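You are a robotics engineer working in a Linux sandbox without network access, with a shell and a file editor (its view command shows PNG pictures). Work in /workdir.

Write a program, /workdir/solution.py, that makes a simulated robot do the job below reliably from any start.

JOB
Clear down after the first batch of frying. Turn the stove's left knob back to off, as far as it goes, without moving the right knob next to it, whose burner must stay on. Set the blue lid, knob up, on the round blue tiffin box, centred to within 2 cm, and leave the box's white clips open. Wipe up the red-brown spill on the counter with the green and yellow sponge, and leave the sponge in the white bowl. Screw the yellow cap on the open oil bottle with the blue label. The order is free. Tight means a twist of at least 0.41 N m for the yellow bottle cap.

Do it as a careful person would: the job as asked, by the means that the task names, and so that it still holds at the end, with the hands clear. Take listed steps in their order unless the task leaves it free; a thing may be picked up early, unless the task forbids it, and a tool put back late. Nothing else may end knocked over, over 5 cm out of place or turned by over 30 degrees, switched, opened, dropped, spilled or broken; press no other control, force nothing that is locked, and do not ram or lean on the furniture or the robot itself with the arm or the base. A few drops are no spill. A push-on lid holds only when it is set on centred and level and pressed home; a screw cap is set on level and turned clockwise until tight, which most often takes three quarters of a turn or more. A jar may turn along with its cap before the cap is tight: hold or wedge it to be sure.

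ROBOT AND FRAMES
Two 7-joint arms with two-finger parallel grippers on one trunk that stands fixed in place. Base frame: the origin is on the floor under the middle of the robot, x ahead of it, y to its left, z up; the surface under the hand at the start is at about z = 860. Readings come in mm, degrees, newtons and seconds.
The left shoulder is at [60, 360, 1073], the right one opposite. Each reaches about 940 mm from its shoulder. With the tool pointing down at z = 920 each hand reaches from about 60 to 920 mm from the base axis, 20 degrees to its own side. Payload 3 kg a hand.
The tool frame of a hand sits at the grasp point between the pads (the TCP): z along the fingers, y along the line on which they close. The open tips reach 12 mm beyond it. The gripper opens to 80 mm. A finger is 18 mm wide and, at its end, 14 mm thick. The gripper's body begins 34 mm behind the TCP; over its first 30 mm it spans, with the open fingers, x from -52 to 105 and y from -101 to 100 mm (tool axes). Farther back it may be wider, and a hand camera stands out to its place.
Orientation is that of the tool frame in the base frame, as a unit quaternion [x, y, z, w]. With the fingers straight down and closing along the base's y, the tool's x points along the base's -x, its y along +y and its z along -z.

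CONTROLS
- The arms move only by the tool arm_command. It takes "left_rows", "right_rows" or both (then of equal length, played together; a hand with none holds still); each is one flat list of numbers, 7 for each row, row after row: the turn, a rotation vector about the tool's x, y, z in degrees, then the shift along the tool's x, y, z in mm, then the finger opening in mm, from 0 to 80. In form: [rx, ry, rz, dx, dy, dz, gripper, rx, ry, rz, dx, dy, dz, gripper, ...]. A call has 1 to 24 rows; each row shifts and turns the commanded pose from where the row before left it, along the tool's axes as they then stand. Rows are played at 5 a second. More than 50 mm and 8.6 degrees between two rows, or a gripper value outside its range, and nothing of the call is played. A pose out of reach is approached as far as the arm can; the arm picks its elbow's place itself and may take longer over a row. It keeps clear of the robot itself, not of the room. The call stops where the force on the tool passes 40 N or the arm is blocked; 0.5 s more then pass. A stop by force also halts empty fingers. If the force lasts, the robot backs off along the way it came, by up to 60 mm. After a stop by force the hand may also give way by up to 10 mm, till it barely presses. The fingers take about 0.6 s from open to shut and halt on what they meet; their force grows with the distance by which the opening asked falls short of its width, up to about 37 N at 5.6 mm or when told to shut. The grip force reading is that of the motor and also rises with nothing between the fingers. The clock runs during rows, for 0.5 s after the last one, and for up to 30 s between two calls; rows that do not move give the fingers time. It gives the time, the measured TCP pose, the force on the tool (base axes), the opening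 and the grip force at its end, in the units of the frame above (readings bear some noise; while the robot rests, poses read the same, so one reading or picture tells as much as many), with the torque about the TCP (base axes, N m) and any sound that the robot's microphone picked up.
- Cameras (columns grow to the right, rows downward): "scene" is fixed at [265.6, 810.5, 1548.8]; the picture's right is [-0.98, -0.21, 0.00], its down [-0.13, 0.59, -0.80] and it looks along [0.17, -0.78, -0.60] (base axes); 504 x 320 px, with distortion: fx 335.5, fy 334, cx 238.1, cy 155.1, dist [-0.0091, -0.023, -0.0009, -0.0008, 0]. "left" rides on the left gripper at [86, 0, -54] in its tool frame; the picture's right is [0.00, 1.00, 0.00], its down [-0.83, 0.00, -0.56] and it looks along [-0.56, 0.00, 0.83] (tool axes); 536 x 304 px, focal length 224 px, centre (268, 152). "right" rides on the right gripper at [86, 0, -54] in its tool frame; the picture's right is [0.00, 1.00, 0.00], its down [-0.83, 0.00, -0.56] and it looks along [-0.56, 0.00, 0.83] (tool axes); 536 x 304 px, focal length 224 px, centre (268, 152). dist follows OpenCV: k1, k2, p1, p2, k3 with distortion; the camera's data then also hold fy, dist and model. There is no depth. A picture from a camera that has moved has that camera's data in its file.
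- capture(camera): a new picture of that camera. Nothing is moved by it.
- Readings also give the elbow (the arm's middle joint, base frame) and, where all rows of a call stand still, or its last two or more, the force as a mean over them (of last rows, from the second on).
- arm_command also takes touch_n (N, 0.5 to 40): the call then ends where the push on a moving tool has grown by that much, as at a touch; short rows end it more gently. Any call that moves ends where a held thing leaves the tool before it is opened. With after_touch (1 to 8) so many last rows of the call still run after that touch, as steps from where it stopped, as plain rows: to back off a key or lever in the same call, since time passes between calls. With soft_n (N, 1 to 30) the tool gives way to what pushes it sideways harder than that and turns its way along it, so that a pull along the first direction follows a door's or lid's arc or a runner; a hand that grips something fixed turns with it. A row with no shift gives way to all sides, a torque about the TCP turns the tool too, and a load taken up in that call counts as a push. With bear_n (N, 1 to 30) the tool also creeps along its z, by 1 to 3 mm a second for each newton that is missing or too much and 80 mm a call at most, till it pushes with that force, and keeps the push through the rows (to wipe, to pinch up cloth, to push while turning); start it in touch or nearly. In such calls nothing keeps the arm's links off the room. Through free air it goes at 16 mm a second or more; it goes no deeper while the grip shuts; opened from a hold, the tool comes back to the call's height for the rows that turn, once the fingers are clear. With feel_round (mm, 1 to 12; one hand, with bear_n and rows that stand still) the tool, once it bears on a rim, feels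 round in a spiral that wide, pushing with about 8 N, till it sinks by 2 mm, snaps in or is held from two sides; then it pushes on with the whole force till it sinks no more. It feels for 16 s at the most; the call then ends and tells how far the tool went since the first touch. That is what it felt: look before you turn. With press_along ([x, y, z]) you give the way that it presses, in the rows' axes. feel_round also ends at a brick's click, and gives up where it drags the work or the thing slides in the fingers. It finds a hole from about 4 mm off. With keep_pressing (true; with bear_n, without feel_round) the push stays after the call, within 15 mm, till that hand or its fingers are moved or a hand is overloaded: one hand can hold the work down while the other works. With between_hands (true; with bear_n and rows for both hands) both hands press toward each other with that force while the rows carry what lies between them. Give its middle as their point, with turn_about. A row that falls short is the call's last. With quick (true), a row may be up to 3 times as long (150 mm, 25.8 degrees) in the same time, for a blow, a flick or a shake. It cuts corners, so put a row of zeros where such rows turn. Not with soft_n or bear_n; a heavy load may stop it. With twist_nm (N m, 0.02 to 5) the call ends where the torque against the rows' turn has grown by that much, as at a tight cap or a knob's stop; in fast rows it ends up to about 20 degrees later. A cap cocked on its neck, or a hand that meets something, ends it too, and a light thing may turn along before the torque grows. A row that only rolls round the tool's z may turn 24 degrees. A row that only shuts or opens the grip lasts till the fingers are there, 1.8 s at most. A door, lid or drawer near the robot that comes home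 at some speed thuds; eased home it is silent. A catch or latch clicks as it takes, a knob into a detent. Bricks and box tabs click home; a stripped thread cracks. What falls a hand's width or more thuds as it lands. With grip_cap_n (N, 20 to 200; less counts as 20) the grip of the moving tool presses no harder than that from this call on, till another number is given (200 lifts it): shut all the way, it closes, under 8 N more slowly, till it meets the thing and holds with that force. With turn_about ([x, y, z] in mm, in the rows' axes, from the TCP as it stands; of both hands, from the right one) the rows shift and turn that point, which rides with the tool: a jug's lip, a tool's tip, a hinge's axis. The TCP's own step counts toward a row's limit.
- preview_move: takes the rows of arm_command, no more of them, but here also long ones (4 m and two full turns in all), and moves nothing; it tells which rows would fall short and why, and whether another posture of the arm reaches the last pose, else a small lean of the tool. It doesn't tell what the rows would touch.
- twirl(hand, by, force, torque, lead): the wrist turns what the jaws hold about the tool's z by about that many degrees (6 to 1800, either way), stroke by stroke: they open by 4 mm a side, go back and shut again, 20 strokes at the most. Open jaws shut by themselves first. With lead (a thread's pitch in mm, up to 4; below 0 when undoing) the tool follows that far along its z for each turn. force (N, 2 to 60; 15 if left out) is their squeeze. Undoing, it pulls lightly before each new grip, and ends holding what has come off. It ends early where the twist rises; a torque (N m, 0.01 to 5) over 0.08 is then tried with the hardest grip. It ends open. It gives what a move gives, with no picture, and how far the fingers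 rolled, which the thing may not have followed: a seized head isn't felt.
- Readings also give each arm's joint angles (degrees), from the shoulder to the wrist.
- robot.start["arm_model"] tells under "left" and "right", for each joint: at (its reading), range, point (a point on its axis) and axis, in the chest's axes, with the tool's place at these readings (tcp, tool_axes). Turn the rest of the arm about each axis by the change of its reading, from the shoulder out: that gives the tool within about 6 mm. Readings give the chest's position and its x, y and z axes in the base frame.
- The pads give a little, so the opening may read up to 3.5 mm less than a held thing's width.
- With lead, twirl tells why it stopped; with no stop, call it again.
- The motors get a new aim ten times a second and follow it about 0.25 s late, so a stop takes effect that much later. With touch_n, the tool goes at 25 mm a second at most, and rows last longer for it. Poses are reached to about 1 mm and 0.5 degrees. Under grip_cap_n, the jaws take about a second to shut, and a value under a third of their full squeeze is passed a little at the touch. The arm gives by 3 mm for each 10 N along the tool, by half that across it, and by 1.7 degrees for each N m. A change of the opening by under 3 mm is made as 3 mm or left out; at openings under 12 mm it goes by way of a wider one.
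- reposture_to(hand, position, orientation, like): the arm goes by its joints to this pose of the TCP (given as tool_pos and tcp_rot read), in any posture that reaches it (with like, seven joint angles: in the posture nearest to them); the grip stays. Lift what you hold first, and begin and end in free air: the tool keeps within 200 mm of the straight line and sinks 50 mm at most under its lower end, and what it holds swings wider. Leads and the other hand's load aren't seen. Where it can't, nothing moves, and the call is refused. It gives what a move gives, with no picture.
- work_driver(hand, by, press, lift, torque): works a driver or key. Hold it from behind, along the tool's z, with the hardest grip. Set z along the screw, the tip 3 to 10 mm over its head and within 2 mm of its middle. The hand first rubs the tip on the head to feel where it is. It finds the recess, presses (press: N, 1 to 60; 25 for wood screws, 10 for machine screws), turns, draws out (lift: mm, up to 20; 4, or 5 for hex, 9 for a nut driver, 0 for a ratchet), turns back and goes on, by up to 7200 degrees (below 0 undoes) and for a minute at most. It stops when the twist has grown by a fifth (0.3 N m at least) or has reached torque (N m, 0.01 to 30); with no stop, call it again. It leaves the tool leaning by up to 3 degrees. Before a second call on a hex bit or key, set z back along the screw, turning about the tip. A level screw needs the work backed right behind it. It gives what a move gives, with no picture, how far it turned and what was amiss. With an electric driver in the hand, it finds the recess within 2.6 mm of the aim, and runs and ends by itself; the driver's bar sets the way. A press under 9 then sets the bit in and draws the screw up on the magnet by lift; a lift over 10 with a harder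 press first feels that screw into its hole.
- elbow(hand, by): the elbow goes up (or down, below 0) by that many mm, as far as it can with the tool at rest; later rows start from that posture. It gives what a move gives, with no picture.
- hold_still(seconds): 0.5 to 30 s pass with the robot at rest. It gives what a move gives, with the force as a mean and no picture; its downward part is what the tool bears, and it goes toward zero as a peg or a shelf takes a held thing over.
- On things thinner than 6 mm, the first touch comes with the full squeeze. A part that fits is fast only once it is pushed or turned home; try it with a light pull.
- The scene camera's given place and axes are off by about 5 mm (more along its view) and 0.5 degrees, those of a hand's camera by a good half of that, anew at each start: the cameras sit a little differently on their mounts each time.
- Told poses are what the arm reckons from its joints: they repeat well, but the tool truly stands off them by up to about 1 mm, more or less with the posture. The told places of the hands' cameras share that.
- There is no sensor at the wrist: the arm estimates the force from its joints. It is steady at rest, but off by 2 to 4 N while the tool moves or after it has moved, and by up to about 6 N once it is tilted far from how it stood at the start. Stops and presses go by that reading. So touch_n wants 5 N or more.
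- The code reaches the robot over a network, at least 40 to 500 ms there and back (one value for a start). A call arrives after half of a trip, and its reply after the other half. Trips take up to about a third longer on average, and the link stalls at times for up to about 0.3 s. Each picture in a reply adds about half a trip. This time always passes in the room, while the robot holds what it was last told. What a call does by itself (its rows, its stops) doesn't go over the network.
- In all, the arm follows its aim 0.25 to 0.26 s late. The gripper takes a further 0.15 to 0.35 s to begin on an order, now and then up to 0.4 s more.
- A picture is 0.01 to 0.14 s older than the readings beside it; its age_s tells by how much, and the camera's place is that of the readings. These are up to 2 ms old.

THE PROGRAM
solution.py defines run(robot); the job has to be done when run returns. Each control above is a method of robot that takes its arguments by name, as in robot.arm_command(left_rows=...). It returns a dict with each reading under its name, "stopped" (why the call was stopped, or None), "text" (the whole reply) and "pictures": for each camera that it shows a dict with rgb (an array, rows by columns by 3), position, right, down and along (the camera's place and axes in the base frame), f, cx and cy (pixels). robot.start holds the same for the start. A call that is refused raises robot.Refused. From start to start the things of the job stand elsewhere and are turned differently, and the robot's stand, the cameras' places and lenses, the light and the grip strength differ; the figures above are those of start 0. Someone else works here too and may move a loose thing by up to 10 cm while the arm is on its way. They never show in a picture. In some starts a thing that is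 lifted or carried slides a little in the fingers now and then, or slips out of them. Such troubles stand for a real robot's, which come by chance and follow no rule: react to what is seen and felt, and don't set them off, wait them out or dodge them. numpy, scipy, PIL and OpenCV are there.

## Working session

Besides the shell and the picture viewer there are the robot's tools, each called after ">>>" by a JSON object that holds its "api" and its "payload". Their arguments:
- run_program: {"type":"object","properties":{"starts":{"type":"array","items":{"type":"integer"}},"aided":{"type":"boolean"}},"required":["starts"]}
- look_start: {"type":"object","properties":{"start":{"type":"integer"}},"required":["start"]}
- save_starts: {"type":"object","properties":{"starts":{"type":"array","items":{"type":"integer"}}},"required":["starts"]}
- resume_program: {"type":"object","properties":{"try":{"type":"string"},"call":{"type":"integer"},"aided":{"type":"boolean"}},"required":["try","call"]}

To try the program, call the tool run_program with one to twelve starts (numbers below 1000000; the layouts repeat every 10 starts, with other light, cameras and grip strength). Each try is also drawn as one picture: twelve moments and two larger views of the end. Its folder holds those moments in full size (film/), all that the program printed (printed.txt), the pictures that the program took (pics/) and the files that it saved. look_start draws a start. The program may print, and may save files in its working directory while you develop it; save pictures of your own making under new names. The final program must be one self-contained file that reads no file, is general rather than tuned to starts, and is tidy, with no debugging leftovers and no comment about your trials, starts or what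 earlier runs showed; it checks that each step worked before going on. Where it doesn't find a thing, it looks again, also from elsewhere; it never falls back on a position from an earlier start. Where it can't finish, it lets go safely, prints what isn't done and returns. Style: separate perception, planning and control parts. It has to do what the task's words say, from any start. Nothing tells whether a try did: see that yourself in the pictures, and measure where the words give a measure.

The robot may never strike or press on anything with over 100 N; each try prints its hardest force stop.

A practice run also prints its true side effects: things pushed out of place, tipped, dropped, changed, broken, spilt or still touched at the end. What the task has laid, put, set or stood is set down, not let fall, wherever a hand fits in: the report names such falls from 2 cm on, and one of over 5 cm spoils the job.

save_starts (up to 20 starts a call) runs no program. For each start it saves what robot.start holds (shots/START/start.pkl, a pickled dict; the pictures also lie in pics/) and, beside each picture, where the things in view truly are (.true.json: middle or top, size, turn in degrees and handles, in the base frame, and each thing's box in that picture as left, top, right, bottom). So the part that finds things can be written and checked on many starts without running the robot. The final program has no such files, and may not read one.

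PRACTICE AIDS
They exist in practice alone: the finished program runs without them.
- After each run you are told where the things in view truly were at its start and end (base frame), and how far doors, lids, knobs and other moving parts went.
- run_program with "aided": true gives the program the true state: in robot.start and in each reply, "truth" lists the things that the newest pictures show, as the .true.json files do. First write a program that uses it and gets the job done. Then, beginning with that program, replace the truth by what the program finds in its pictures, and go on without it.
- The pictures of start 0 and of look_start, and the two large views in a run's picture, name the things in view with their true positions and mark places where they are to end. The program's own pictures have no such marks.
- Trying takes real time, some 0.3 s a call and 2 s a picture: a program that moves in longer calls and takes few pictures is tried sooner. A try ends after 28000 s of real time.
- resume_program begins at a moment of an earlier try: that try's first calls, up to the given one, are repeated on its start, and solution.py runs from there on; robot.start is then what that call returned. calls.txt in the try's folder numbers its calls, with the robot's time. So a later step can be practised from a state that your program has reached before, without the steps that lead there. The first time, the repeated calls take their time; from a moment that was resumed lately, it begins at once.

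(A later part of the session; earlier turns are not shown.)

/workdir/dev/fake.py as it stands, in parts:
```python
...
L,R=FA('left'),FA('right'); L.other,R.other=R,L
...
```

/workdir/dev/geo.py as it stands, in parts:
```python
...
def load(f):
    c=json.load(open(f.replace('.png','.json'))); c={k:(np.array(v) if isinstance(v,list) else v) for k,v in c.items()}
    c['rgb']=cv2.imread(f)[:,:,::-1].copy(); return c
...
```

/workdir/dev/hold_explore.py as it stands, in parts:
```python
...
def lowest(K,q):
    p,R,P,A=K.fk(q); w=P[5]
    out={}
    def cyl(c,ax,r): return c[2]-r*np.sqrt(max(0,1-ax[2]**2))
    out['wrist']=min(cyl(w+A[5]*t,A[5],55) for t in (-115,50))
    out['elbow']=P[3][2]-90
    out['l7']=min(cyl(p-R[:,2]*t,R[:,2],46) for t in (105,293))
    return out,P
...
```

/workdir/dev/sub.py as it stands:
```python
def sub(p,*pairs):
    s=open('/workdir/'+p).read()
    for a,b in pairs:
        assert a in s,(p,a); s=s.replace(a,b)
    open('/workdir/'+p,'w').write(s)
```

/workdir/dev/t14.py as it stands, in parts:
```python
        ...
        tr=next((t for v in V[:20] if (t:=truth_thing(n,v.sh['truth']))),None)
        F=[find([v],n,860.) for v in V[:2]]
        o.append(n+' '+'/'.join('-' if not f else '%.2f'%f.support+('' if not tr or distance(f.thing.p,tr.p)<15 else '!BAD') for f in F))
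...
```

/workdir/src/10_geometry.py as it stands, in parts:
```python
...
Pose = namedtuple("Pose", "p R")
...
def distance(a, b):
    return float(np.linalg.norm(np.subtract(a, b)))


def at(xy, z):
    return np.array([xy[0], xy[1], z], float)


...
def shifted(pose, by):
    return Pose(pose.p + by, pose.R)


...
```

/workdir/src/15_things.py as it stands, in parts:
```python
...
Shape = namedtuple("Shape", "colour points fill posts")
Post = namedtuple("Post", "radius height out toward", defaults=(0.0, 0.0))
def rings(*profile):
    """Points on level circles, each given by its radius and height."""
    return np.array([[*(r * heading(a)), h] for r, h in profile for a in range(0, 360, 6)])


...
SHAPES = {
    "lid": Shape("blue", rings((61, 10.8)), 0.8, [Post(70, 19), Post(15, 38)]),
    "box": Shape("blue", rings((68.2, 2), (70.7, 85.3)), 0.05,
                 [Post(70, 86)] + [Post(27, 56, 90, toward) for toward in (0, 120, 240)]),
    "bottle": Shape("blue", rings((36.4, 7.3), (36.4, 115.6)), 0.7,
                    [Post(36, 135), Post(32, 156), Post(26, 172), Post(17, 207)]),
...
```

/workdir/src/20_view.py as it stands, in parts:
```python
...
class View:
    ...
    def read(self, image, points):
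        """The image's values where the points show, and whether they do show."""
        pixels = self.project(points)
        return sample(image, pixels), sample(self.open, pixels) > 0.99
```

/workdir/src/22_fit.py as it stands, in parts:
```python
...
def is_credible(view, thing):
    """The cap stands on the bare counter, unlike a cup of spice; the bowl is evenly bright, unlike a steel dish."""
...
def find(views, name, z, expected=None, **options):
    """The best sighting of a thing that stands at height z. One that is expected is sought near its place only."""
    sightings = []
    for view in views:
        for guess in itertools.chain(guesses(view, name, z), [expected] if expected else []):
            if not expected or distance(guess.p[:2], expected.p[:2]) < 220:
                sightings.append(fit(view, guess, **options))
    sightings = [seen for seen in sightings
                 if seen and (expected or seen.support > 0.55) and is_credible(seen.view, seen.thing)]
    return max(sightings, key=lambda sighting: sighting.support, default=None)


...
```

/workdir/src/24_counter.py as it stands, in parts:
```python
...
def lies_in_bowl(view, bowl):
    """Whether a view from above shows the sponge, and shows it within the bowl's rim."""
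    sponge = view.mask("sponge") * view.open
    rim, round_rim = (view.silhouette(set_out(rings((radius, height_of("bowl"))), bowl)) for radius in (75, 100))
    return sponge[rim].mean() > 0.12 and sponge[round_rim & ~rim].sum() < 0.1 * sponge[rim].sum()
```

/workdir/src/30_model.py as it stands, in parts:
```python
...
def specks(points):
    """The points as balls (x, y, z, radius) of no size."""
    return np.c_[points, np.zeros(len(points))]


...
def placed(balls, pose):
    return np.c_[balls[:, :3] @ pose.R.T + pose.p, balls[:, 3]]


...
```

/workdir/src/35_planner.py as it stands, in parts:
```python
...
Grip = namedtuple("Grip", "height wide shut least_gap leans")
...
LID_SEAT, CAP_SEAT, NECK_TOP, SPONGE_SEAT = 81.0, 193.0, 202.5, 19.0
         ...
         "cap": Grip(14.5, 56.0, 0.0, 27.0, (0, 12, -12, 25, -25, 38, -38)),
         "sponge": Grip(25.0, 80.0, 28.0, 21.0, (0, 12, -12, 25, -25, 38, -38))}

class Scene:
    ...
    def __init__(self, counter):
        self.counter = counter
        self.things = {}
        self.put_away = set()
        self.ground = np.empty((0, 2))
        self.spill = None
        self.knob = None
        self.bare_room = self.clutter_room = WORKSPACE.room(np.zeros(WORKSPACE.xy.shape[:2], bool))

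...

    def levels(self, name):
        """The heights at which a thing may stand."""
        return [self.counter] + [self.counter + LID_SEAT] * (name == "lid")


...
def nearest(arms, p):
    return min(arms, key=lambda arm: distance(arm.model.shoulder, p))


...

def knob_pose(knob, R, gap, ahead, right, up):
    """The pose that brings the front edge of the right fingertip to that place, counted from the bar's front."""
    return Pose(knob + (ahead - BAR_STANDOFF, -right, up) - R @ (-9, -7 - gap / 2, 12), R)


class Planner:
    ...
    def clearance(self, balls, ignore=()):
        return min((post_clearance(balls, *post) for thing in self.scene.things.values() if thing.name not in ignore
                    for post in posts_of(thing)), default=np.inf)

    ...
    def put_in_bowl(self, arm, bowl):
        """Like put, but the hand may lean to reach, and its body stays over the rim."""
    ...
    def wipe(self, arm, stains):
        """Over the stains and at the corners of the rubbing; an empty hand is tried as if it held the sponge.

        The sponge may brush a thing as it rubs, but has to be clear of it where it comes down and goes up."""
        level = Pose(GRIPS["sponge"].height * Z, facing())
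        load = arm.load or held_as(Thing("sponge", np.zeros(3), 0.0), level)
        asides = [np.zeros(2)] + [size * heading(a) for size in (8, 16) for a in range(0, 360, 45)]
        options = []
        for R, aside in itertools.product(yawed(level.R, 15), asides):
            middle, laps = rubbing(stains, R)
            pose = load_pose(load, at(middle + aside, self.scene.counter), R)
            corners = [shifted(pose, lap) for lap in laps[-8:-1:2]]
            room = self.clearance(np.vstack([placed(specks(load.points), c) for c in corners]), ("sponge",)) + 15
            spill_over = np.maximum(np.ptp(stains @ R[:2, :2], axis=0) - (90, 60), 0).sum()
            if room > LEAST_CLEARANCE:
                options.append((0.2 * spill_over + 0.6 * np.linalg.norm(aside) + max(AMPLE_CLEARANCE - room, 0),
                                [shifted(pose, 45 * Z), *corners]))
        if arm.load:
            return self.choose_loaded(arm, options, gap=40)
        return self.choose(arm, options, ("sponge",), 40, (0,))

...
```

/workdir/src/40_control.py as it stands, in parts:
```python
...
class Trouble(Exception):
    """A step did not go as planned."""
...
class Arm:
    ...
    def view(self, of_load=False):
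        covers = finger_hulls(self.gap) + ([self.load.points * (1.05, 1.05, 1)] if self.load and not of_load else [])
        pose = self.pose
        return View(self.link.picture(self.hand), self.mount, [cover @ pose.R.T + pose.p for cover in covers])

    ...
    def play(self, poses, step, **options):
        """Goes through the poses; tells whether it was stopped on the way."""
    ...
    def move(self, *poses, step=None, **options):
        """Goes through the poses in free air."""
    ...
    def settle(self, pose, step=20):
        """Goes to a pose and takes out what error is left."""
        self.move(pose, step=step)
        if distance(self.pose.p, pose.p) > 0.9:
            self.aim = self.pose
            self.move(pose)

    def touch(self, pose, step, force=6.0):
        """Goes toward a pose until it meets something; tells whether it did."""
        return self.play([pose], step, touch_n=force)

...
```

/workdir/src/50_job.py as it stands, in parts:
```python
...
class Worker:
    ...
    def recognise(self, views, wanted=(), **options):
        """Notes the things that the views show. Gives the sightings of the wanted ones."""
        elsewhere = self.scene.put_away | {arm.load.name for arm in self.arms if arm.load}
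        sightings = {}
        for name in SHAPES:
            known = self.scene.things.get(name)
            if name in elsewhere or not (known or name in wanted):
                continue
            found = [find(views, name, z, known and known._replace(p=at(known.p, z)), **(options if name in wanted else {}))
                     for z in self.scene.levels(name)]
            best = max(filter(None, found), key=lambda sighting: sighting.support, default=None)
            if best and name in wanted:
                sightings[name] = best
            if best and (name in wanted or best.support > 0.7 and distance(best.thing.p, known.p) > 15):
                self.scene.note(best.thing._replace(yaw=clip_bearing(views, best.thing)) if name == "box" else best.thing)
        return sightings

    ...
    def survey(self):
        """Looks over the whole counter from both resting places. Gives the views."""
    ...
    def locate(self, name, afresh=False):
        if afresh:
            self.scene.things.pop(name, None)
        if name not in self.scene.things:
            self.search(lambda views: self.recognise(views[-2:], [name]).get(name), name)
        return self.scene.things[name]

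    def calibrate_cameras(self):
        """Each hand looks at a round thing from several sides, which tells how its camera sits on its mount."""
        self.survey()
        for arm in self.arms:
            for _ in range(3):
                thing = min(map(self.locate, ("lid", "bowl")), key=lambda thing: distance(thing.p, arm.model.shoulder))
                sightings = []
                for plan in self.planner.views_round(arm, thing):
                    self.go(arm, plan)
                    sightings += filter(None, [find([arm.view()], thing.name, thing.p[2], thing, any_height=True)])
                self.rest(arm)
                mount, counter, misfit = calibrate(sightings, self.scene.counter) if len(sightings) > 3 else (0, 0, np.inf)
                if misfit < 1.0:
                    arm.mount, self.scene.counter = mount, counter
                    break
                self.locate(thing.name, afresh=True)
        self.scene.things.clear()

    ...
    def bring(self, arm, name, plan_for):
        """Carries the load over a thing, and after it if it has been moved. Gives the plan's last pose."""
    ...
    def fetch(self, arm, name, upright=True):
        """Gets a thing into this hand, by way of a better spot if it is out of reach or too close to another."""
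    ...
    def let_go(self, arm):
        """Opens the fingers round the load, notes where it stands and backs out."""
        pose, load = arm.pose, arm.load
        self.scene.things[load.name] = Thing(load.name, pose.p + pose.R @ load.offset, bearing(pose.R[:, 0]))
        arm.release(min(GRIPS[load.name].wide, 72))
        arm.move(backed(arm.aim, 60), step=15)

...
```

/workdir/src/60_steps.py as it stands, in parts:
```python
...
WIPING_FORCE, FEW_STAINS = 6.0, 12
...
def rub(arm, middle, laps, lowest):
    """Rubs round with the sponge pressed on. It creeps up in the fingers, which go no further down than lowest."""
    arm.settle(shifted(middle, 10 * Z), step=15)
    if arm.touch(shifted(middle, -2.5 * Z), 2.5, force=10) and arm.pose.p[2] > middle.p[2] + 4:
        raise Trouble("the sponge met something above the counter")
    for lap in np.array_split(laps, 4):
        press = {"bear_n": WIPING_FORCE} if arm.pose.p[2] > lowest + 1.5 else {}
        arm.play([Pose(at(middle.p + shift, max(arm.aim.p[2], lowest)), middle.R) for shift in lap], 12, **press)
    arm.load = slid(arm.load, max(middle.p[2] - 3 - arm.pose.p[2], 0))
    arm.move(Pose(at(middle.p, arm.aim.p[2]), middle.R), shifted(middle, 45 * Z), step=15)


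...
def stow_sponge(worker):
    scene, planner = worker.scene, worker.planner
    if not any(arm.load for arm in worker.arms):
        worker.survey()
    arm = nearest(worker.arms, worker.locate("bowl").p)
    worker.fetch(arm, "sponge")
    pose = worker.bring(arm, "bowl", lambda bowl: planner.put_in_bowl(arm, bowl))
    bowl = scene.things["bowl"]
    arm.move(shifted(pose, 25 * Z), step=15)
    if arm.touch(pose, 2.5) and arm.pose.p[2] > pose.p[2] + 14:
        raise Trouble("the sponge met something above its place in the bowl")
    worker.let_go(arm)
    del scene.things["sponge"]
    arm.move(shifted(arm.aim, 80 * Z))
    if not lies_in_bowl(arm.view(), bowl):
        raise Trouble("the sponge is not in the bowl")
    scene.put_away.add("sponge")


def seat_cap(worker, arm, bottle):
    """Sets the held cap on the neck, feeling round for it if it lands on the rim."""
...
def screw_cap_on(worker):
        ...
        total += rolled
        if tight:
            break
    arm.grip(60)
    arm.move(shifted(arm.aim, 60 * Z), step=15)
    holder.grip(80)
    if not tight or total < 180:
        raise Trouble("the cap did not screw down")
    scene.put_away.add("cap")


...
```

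View /workdir/dev/a.png

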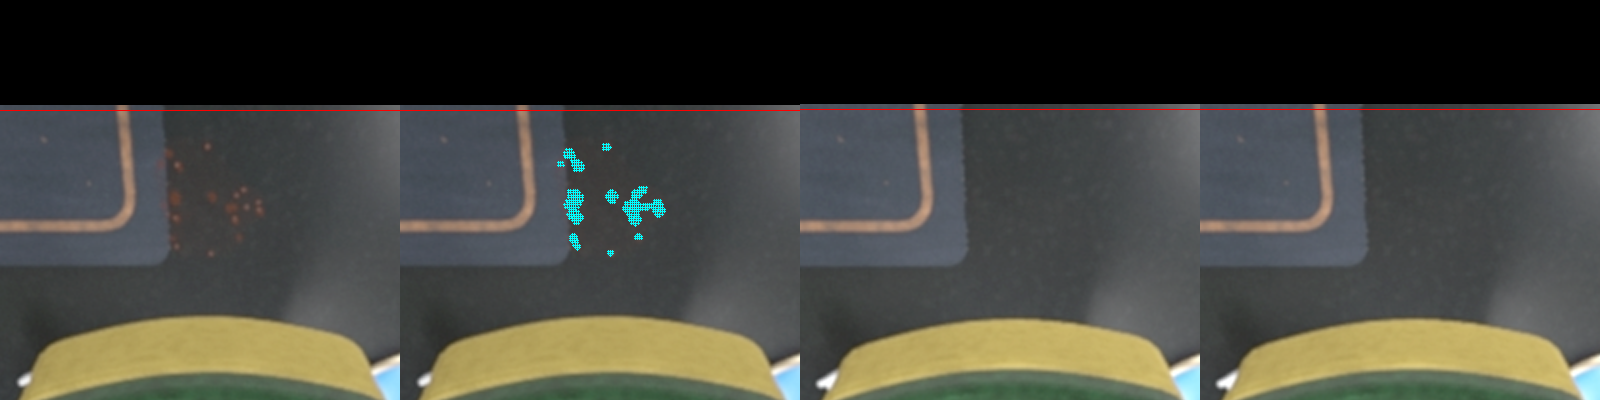

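```bash
cd /workdir && cat > /tmp/e6.py <<'EOF'
exec(open('/workdir/dev/sub.py').read())
sub('src/35_planner.py', ("Grip(25.0, 80.0, 28.0, 21.0,", "Grip(24.0, 80.0, 32.0, 25.0,"),
 ('''def knob_pose(''','''def dabbing(R):
    """Shifts that make up for the sponge's waist, where the fingers pinch it."""
    return [across * R[:, 1] for across in (15, -15, 0)]


def knob_pose('''),
 ('''            room = self.clearance(np.vstack([placed(specks(load.points), c) for c in corners]), ("sponge",)) + 15
''','''            room = min(self.clearance(placed(specks(load.points), shifted(pose, shift)), ("sponge",)) + leeway
                       for shifts, leeway in ((laps[-8:-1:2], 15), (dabbing(R), 7)) for shift in shifts)
'''),
 ("corners = [shifted(pose, lap) for lap in laps[-8:-1:2]]\n            ", ""),
 ("[shifted(pose, 45 * Z), *corners]", "[shifted(pose, 45 * Z), *(shifted(pose, lap) for lap in laps[-8:-1:2])]"),
)
sub('src/40_control.py', ("(1.05, 1.05, 1)", "(1.08, 1.08, 1.25)"))
sub('src/60_steps.py', ('''    """Rubs round with the sponge pressed on. It creeps up in the fingers, which go no further down than lowest."""
    arm.settle(shifted(middle, 10 * Z), step=15)
    if arm.touch(shifted(middle, -2.5 * Z), 2.5, force=10) and arm.pose.p[2] > middle.p[2] + 4:
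        raise Trouble("the sponge met something above the counter")
    for lap in np.array_split(laps, 4):
        press = {"bear_n": WIPING_FORCE} if arm.pose.p[2] > lowest + 1.5 else {}
        arm.play([Pose(at(middle.p + shift, max(arm.aim.p[2], lowest)), middle.R) for shift in lap], 12, **press)
''','''    """Dabs, so that the liquid is soaked up rather than pushed about, then rubs round.
    The sponge creeps up in the fingers as it is pressed on, so they are kept from going under lowest."""
    def press(shifts, step):
        bearing_down = {"bear_n": WIPING_FORCE} if arm.pose.p[2] > lowest + 1.5 else {}
        arm.play([Pose(at(middle.p + shift, max(arm.aim.p[2], lowest)), middle.R) for shift in shifts], step, **bearing_down)

    for dab in dabbing(middle.R):
        arm.move(Pose(at(arm.aim.p, middle.p[2] + 8), middle.R), shifted(middle, dab + 8 * Z), step=12)
        if arm.touch(shifted(middle, dab - 2 * Z), 2.5, force=10) and arm.pose.p[2] > middle.p[2] + 4:
            raise Trouble("the sponge met something above the counter")
        press([dab] * 8, 12)
    for lap in np.array_split(laps, 4):
        press(lap, 12)
'''), ("def press(shifts, step):", "def press(shifts):"), ("for shift in shifts], step, **", "for shift in shifts], 12, **"), ("press([dab] * 8, 12)", "press([dab] * 8)"), ("press(lap, 12)", "press(lap)"),
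 ('''    arm = nearest(worker.arms, worker.locate("bowl").p)
    worker.fetch(arm, "sponge")
''','''    arm = nearest(worker.arms, worker.locate("bowl").p)
    if not any(arm.load for arm in worker.arms) and lies_in_bowl(arm.view(), scene.things["bowl"]):
        return put_away(scene, "sponge")
    worker.fetch(arm, "sponge")
'''))
sub('src/60_steps.py', ('''    if not any(arm.load for arm in worker.arms):
        worker.survey()
    arm = nearest(worker.arms, worker.locate("bowl").p)
    if not any(arm.load for arm in worker.arms) and lies_in_bowl(arm.view(), scene.things["bowl"]):
        return put_away(scene, "sponge")
    worker.fetch(arm, "sponge")
    pose = worker.bring(arm, "bowl", lambda bowl: planner.put_in_bowl(arm, bowl))
    bowl = scene.things["bowl"]
    arm.move(shifted(pose, 25 * Z), step=15)
    if arm.touch(pose, 2.5) and arm.pose.p[2] > pose.p[2] + 14:
        raise Trouble("the sponge met something above its place in the bowl")
    worker.let_go(arm)
    del scene.things["sponge"]
    arm.move(shifted(arm.aim, 80 * Z))
    if not lies_in_bowl(arm.view(), bowl):
        raise Trouble("the sponge is not in the bowl")
    scene.put_away.add("sponge")
''','''    views = [] if any(arm.load for arm in worker.arms) else worker.survey()
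    arm = nearest(worker.arms, worker.locate("bowl").p)
    if not views or not lies_in_bowl(views[worker.arms.index(arm)], scene.things["bowl"]):
        worker.fetch(arm, "sponge")
        pose = worker.bring(arm, "bowl", lambda bowl: planner.put_in_bowl(arm, bowl))
        arm.move(shifted(pose, 25 * Z), step=15)
        if arm.touch(pose, 2.5) and arm.pose.p[2] > pose.p[2] + 14:
            raise Trouble("the sponge met something above its place in the bowl")
        worker.let_go(arm)
        del scene.things["sponge"]
        arm.move(shifted(arm.aim, 80 * Z))
        if not lies_in_bowl(arm.view(), scene.things["bowl"]):
            raise Trouble("the sponge is not in the bowl")
    scene.put_away("sponge")
'''), ('scene.put_away.add("cap")', 'scene.put_away("cap")'))
sub('src/35_planner.py', ("        self.put_away = set()\n", "        self.done_with = set()\n"),
 ('''    def levels(self, name):
        """The heights at which a thing may stand."""
        return [self.counter] + [self.counter + LID_SEAT] * (name == "lid")
''','''    def put_away(self, name):
        self.things.pop(name, None)
        self.done_with.add(name)

    def levels(self, name):
        """The heights at which a thing may stand."""
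        return [self.counter] + [self.counter + LID_SEAT] * (name == "lid")

    def allows(self, thing):
        """The lid is either on the box or beside it; the box's own blue wall can pass for a lid inside it."""
        if thing.name != "lid" or "box" not in self.things:
            return True
        return (distance(thing.p[:2], self.things["box"].p[:2]) < 90) == (thing.p[2] > self.counter + LID_SEAT / 2)
'''))
sub('src/50_job.py', ("self.scene.put_away |", "self.scene.done_with |"),
 ('''            found = [find(views, name, z, known and known._replace(p=at(known.p, z)), **(options if name in wanted else {}))
                     for z in self.scene.levels(name)]
            best = max(filter(None, found), key=lambda sighting: sighting.support, default=None)
''','''            found = [seen for z in self.scene.levels(name)
                     for seen in find(views, name, z, known and known._replace(p=at(known.p, z)), **options)]
            best = best_of(seen for seen in found if self.scene.allows(seen.thing))
'''),
 ("sightings += filter(None, [find([arm.view()], thing.name, thing.p[2], thing, any_height=True)])",
  "sightings += filter(None, [best_of(find([arm.view()], thing.name, thing.p[2], thing, any_height=True))])"))
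sub('src/22_fit.py', ('''"""The best sighting of a thing''', '''"""The sightings of a thing'''),
 ('''    sightings = [seen for seen in sightings
                 if seen and (expected or seen.support > 0.55) and is_credible(seen.view, seen.thing)]
    return max(''', '''    return [seen for seen in sightings
            if seen and (expected or seen.support > 0.55) and is_credible(seen.view, seen.thing)]


def best_of(sightings):
    return max('''))
s=open('/workdir/src/15_things.py').read()
lid='''    "lid": Shape("blue", rings((61, 10.8)), 0.8, [Post(70, 19), Post(15, 38)]),\n'''
s=s.replace(lid,'').replace('''    "bottle": Shape(''', lid+'''    "bottle": Shape(''')
open('/workdir/src/15_things.py','w').write(s)
import re
for f in ('t7','t12','t14'):
    s=open(f'/workdir/dev/{f}.py').read().replace("find([v],n,860.)","best_of(find([v],n,860.))"); open(f'/workdir/dev/{f}.py','w').write(s)
EOF
python /tmp/e6.py; (python dev/fake.py 0 4 > /tmp/f1.txt 2>&1 &) ; python dev/fake.py 6 8 > /tmp/f2.txt 2>&1; sleep 15; grep -h "wipe R\|^L\|Error" /tmp/f1.txt /tmp/f2.txt; bash dev/build.sh
```

```text
L0 cal 7 7 | knob m27 yaw0 tilt42 J3=-15 J4=42 J7=36 80
  wipe R None | left sponge m16 yaw-167 tilt0 J3=0 J4=149 J7=-113 | wipe m12 yaw-90 tilt0 J3=0 J4=128 J7=-50 [ 0. 16.] z1069
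L4 cal 7 7 | knob m25 yaw0 tilt42 J3=-25 J4=42 J7=30 80
  wipe R None | left sponge m27 yaw-104 tilt0 J3=0 J4=164 J7=-51 | wipe m-17 yaw60 tilt0 J3=0 J4=117 J7=104 [-11. -11.] z929
L6 cal 7 7 | knob m27 yaw0 tilt42 J3=-15 J4=65 J7=26 80
  wipe R None | left sponge m27 yaw-94 tilt0 J3=0 J4=162 J7=-49 | wipe m-11 yaw-60 tilt0 J3=0 J4=136 J7=-25 [  0. -16.] z969
L8 cal 7 7 | knob m25 yaw0 tilt42 J3=-15 J4=63 J7=28 55
  wipe R m11 yaw45 tilt0 J3=0 J4=112 J7=-2 | via left m22 yaw-29 tilt12 J3=0 J4=163 J7=6 aside 28 z925 [330. 169.] left sponge m28 yaw-29 tilt0 J3=0 J4=169 J7=6 | wipe m27 yaw-75 tilt0 J3=0 J4=138 J7=-42 [0. 0.] z929
```

```bash
cd /workdir; ls; wc -l src/*.py solution.py; cat dev/build.sh; cat dev/hook.py
```

```text
dev
pics
runs
shots
solution.py
src
start0
    17 src/00_head.py
    52 src/10_geometry.py
    69 src/15_things.py
    87 src/20_view.py
   173 src/22_fit.py
   104 src/24_counter.py
    68 src/26_stove.py
   126 src/30_model.py
   290 src/35_planner.py
   146 src/40_control.py
   226 src/50_job.py
   243 src/60_steps.py
  1691 solution.py
  3292 total
cd /workdir; cat src/*.py dev/hook.py > solution.py
python - "$@" <<'P' >> solution.py
import sys,pickle
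print('_MODEL =',repr(pickle.load(open('shots/0/start.pkl','rb'))['arm_model']))
for a in sys.argv[1:]: print(a)
P
python -m pyflakes solution.py 2>/dev/null | head; python -c "import ast;ast.parse(open('/workdir/solution.py').read())"


# ---- development hook ----
import pickle, os, time as _time, traceback
_run, _log, _shots, _truth = run, open('log.txt', 'w'), [], {}
_NAMES = {'lid': 'tiffin lid', 'box': 'blue tiffin box', 'bottle': 'blue oil bottle', 'cap': 'yellow bottle cap', 'sponge': 'sponge', 'bowl': 'cereal bowl'}
_n = [0]
def _l(*a): print(*a, file=_log, flush=True)
def _r(v, k=1): return np.round(np.array(v, float), k).tolist()
def _see(reply):
    for t in reply.get('truth') or []: _truth[t['name']] = t
_call = Link.call
def _call2(self, control, **a):
    _n[0] += 1
    r = _call(self, control, **a); _see(r)
    h = a.get('hand') or ('left' if 'left_rows' in a else 'right')
    opts = {k: v for k, v in a.items() if k not in ('left_rows', 'right_rows', 'hand', 'position', 'orientation', 'like')}
    extra = ';'.join(l[:150] for l in r['text'].split('\n') if not l.startswith(('left_', 'right_', 'chest', 't:', 'left joints', 'right joints')))
    _l(f"{_n[0]} t{r['t']:.0f} {control[:5]} {h[0]} n{len(a.get(h + '_rows', [])) // 7}", opts or '', _r(r[h + '_tool_pos']), 'gap', r[h + '_finger_gap'], r[h + '_finger_force'], 'F', _r(r[h + '_wrist_force'], 0), 'q', [int(v) for v in r[h + '_joint angles']], extra)
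    return r
Link.call = _call2
def _picture(self, camera):
    _n[0] += 1
    r = self.robot.capture(camera=camera); _see(r)
    _shots.append(dict(n=_n[0], cam=camera, pic=r['pictures'][camera], truth=r.get('truth'), state={k: v for k, v in self.readings.items() if k not in ('pictures', 'text', 'truth', 'arm_model')}))
    _l(_n[0], 'shot', len(_shots) - 1, camera)
    return r['pictures'][camera]
Link.picture = _picture
_view = Arm.view
def _view2(self, *a, **k):
    v = _view(self, *a, **k); _shots[-1].update(mount=self.mount.copy(), load=self.load and tuple(self.load), open=v.open > 0.5); return v
Arm.view = _view2
def _err(thing):
    t = _truth.get(_NAMES[thing.name])
    if not t or 'centre' not in t: return ''
    c = np.array(t['centre'], float); c[2] = c[2] - 16 if thing.name == 'sponge' else t['foot_top_z'][0]
    return f'err {_r(thing.p - c)}'
_note = Scene.note
def _note2(self, thing):
    _l('   note', thing.name, _r(thing.p), round(thing.yaw), _err(thing)); _note(self, thing)
Scene.note = _note2
def _wrap(name, show):
    f = globals()[name]
    def g(*a, **k):
        r = f(*a, **k); _l('   ' + name, show(r)); return r
    globals()[name] = g
_wrap('calibrate', lambda r: (_r(r[0], 2), _r(r[1:], 2)))
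_wrap('match_panel', lambda r: (round(float(r[0]), 2), r[1]))
_wrap('bar_angle', str)
_wrap('find_spill', str)
_wrap('find_stains', lambda r: (len(r[0]), _r(r[0].mean(0)) if len(r[0]) else '', round(float(r[1]), 2)))
_wrap('lies_in_bowl', str)
_check = Worker.check_load
def _check2(self, arm):
    old = arm.load.offset; r = _check(self, arm); p = arm.pose
    _l('   check_load', r, _r(old), '->', _r(arm.load.offset), _err(Thing(arm.load.name, p.p + p.R @ arm.load.offset, 0))); return r
Worker.check_load = _check2
_go = Worker.go
def _go2(self, arm, plan):
    if plan: _l('   go', arm.hand, 'merit %.0f' % plan.merit, _r(plan.poses[-1].p), 'yaw %.0f tilt %.0f' % (wrap(bearing(plan.poses[-1].R[:, 1]) - 90), np.degrees(np.arccos(np.clip(-plan.poses[-1].R[2, 2], -1, 1)))), [int(v) for v in plan.joints[0]])
    return _go(self, arm, plan)
Worker.go = _go2
_travel = Arm.travel
def _travel2(self, pose, joints):
    P = _W[0].planner; q0 = self.joints
    c = min(P.clearance(np.vstack([placed(np.vstack([HAND_BODY, finger_balls(80)]), self.model.forward(q)[0]), self.model.links(q)])) for q in np.linspace(q0, joints, 15))
    if c < 35: _l('   TRAVEL clearance %.0f' % c)
    return _travel(self, pose, joints)
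Arm.travel = _travel2
_W = []
def _step(what, f):
    def g(w):
        _W[:] = [w]
        _l('=====', what, 'after call', _n[0], 'mounts', [_r(a.mount, 2) for a in w.arms], 'counter', _r(w.scene.counter))
        if _MOUNTS is not None and what.startswith('calib'):
            w.arms[0].mount, w.arms[1].mount = np.array(_MOUNTS); return
        try: f(w)
        except Trouble as t: _l('TROUBLE', t); raise
    return what, g
_MOUNTS, _ONLY, _FIRST = None, None, 0
def run(robot):
    _see(robot.start); _n[0] = _FIRST
    if 'arm_model' not in robot.start: robot.start['arm_model'] = _MODEL
    STEPS[:] = [_step(*s) for i, s in enumerate(STEPS) if _ONLY is None or i in _ONLY]
    t = _time.process_time()
    try: _run(robot)
    except Exception: traceback.print_exc(file=_log); print(traceback.format_exc()[-700:])
    finally:
        pickle.dump(_shots, open('shots.pkl', 'wb')); _log.flush(); print('calls', _n[0], 'cpu %.0f' % (_time.process_time() - t))
```

```bash
cd /workdir; cat src/00_head.py src/10_geometry.py src/15_things.py src/20_view.py
```

```text
"""Clear down after frying: stove knob off, spill wiped, cap screwed on, lid on the tiffin box.

Parts: geometry, perception (pictures -> places), planning (places -> poses that are clear),
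control (poses -> robot calls) and the job itself. Units are mm, degrees and newtons.
"""
import contextlib
import itertools
import re
from collections import namedtuple

import cv2
import numpy as np
from scipy import ndimage
from scipy.optimize import least_squares
from scipy.spatial.distance import cdist
from scipy.spatial.transform import Rotation

# ======================================================================================
# Geometry
# ======================================================================================

X, Y, Z = np.eye(3)
HANDS = ("left", "right")
Pose = namedtuple("Pose", "p R")


def unit(v):
    v = np.asarray(v, float)
    return v / np.linalg.norm(v)


def turn(axis, degrees):
    return Rotation.from_rotvec(unit(axis) * np.radians(degrees)).as_matrix()


def heading(degrees):
    return np.array([np.cos(np.radians(degrees)), np.sin(np.radians(degrees))])


def bearing(v):
    return float(np.degrees(np.arctan2(v[1], v[0])))


def wrap(degrees, period=360.0):
    return (degrees + period / 2) % period - period / 2


def distance(a, b):
    return float(np.linalg.norm(np.subtract(a, b)))


def at(xy, z):
    return np.array([xy[0], xy[1], z], float)


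def facing(yaw=0.0, pitch=0.0, roll=0.0):
    """Tool axes: fingers down with the camera toward the robot, then rolled about the
    fingers, pitched forward and yawed."""
    return turn(Z, yaw) @ turn(Y, -pitch) @ np.diag([-1.0, 1.0, -1.0]) @ turn(Z, roll)


def shifted(pose, by):
    return Pose(pose.p + by, pose.R)


def backed(pose, by):
    return Pose(pose.p - by * pose.R[:, 2], pose.R)


# ======================================================================================
# The things of the job: their shapes, with heights counted from where they stand
# ======================================================================================

Thing = namedtuple("Thing", "name p yaw")
Shape = namedtuple("Shape", "colour points fill posts")
Post = namedtuple("Post", "radius height out toward", defaults=(0.0, 0.0))


def rings(*profile):
    """Points on level circles, each given by its radius and height."""
    return np.array([[*(r * heading(a)), h] for r, h in profile for a in range(0, 360, 6)])


def box_points(xs, ys, zs, spacing=14.0):
    """Points on the faces of a box."""
    axes = [np.linspace(a, b, 2 + int((b - a) / spacing)) for a, b in (xs, ys, zs)]
    grid = np.stack(np.meshgrid(*axes, indexing="ij"), -1)
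    skin = np.ones(grid.shape[:3], bool)
    skin[1:-1, 1:-1, 1:-1] = False
    return grid[skin]


def slab(length, width, height, corner):
    """Points of a block with rounded upright edges."""
    inner = np.array([length / 2 - corner, width / 2 - corner])
    return np.array([[*(inner * np.sign(heading(a)) + corner * heading(a)), h]
                     for h in (0, height) for a in np.arange(7.5, 360, 15)])


# The points span the coloured part, of which at least the share "fill" shows that colour.
# The posts are upright cylinders that together enclose the whole thing, the box's open clips included.
SHAPES = {
    "box": Shape("blue", rings((68.2, 2), (70.7, 85.3)), 0.05,
                 [Post(70, 86)] + [Post(27, 56, 90, toward) for toward in (0, 120, 240)]),
    "lid": Shape("blue", rings((61, 10.8)), 0.8, [Post(70, 19), Post(15, 38)]),
    "bottle": Shape("blue", rings((36.4, 7.3), (36.4, 115.6)), 0.7,
                    [Post(36, 135), Post(32, 156), Post(26, 172), Post(17, 207)]),
    "cap": Shape("yellow", rings((16.6, 1), (16.6, 16.4)), 0.75, [Post(17, 17)]),
    "sponge": Shape("sponge", slab(92, 64, 32, 6), 0.75, [Post(37, 32, out) for out in (-22, 0, 22)]),
    "bowl": Shape("white", rings((30, 0), (56, 25), (67, 46), (74.4, 68.2)), 0.88, [Post(75, 68)]),
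}


def height_of(name):
    return max(post.height for post in SHAPES[name].posts)


def radius_of(name):
    return max(post.out + post.radius for post in SHAPES[name].posts)


def set_out(points, thing):
    return points @ turn(Z, thing.yaw).T + thing.p


def posts_of(thing):
    """The place, radius and top of each post."""
    return [(thing.p[:2] + post.out * heading(thing.yaw + post.toward), post.radius, thing.p[2] + post.height)
            for post in SHAPES[thing.name].posts]


def bulk(thing):
    """Points round the thing, whose hull encloses it."""
    if thing.name == "sponge":
        return set_out(box_points((-46, 46), (-32, 32), (0, 32)), thing)
    return np.vstack([rings((radius, thing.p[2]), (radius, top))[::2] + at(xy, 0) for xy, radius, top in posts_of(thing)])


# ======================================================================================
# Perception: one picture
# ======================================================================================

def colour_mask(rgb, colour):
    hue, saturation, value = cv2.split(cv2.cvtColor(rgb.astype(np.float32) / 255, cv2.COLOR_RGB2HSV))
    chroma = saturation * value
    dark = np.percentile(value, 25)

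    def hued(low, high, least_saturation, least_chroma):
        return (wrap(hue - (low + high) / 2) ** 2 < ((high - low) / 2) ** 2) \
            & (saturation > least_saturation) & (chroma > least_chroma)

    if colour == "blue":
        return hued(190, 232, 0.52, 0.10) | hued(190, 232, 0.3, 0.2)
    if colour == "yellow":
        return hued(34, 62, 0.4, 0.11)
    if colour == "sponge":
        return hued(34, 66, 0.35, 0.10) | hued(104, 170, 0.25, 0.045)
    if colour == "brown":
        return hued(-12, 26, 0.33, 0.09)
    if colour == "white":
        return (saturation < 0.24) & (value > min(2.4 * dark, 0.42))
    bare = (value < 2.4 * dark) & ((saturation < 0.3) | hued(200, 240, 0, 0) & (saturation < 0.52))
    # Glare fades into the dark counter without an edge.
    smooth, count = ndimage.label(ndimage.gaussian_gradient_magnitude(np.log(value + 0.1), 1.2) < 0.045)
    mostly_bare = np.r_[False, ndimage.mean(bare, smooth, range(1, count + 1)) > 0.6]
    return bare | mostly_bare[smooth] & (saturation < 0.3)


def remounted(camera, mount):
    """The camera's true pose: the told one, shifted and turned (degrees) in its own axes."""
    return Pose(camera.p + camera.R @ mount[:3], camera.R @ Rotation.from_rotvec(mount[3:], degrees=True).as_matrix())


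def sample(image, pixels):
    return ndimage.map_coordinates(image, [pixels[..., 1], pixels[..., 0]], order=1, cval=0.0)


class View:
    """A picture with its camera. The covers are convex sets of points that hide what lies behind them."""

    def __init__(self, picture, mount, covers=()):
        self.rgb = np.asarray(picture["rgb"], np.uint8)
        self.focal = np.array([picture["f"], picture.get("fy", picture["f"])])
        self.middle = np.array([picture["cx"], picture["cy"]]) - 0.5
        if picture.get("dist") is not None:
            lens = np.vstack([np.c_[np.diag(self.focal), self.middle], Z])
            self.rgb = cv2.undistort(self.rgb, lens, np.array(picture["dist"]))
        axes = np.column_stack([picture[k] for k in ("right", "down", "along")])
        self.told = Pose(np.array(picture["position"], float), Rotation.from_matrix(axes).as_matrix())
        self.camera = remounted(self.told, mount)
        self.masks = {}
        hidden = np.zeros(self.rgb.shape[:2], bool)
        for cover in covers:
            hidden |= self.silhouette(cover)
        self.open = ndimage.binary_erosion(~hidden, iterations=3).astype(np.float32)

    def project(self, points, camera=None):
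        camera = camera or self.camera
        local = (points - camera.p) @ camera.R
        return self.middle + self.focal * local[..., :2] / np.maximum(local[..., 2:], 5.0)

    def on_level(self, pixel, z):
        """The point of that height that the pixel shows; None if its ray does not go down to it."""
        ray = self.camera.R @ np.r_[(pixel - self.middle) / self.focal, 1.0]
        return self.camera.p + ray * (z - self.camera.p[2]) / ray[2] if ray[2] < -0.15 else None

    def silhouette(self, points):
        image = np.zeros(self.rgb.shape[:2], np.uint8)
        hull = cv2.convexHull(np.clip(self.project(points), -4000, 4000).round().astype(np.int32))
        return cv2.fillConvexPoly(image, hull, 1) > 0

    def mask(self, colour):
        """How much each pixel is of that colour, from 0 to 1."""
        if colour not in self.masks:
            mask = colour_mask(cv2.GaussianBlur(self.rgb, (0, 0), 0.6), colour).astype(np.float32)
            mask = cv2.morphologyEx(mask, cv2.MORPH_CLOSE, np.ones((3, 3)))
            self.masks[colour] = cv2.GaussianBlur(mask, (0, 0), 0.7)
        return self.masks[colour]

    def read(self, image, points):
        """The image's values where the points show, and whether they do show."""
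        pixels = self.project(points)
        return sample(image, pixels), sample(self.open, pixels) > 0.99
```

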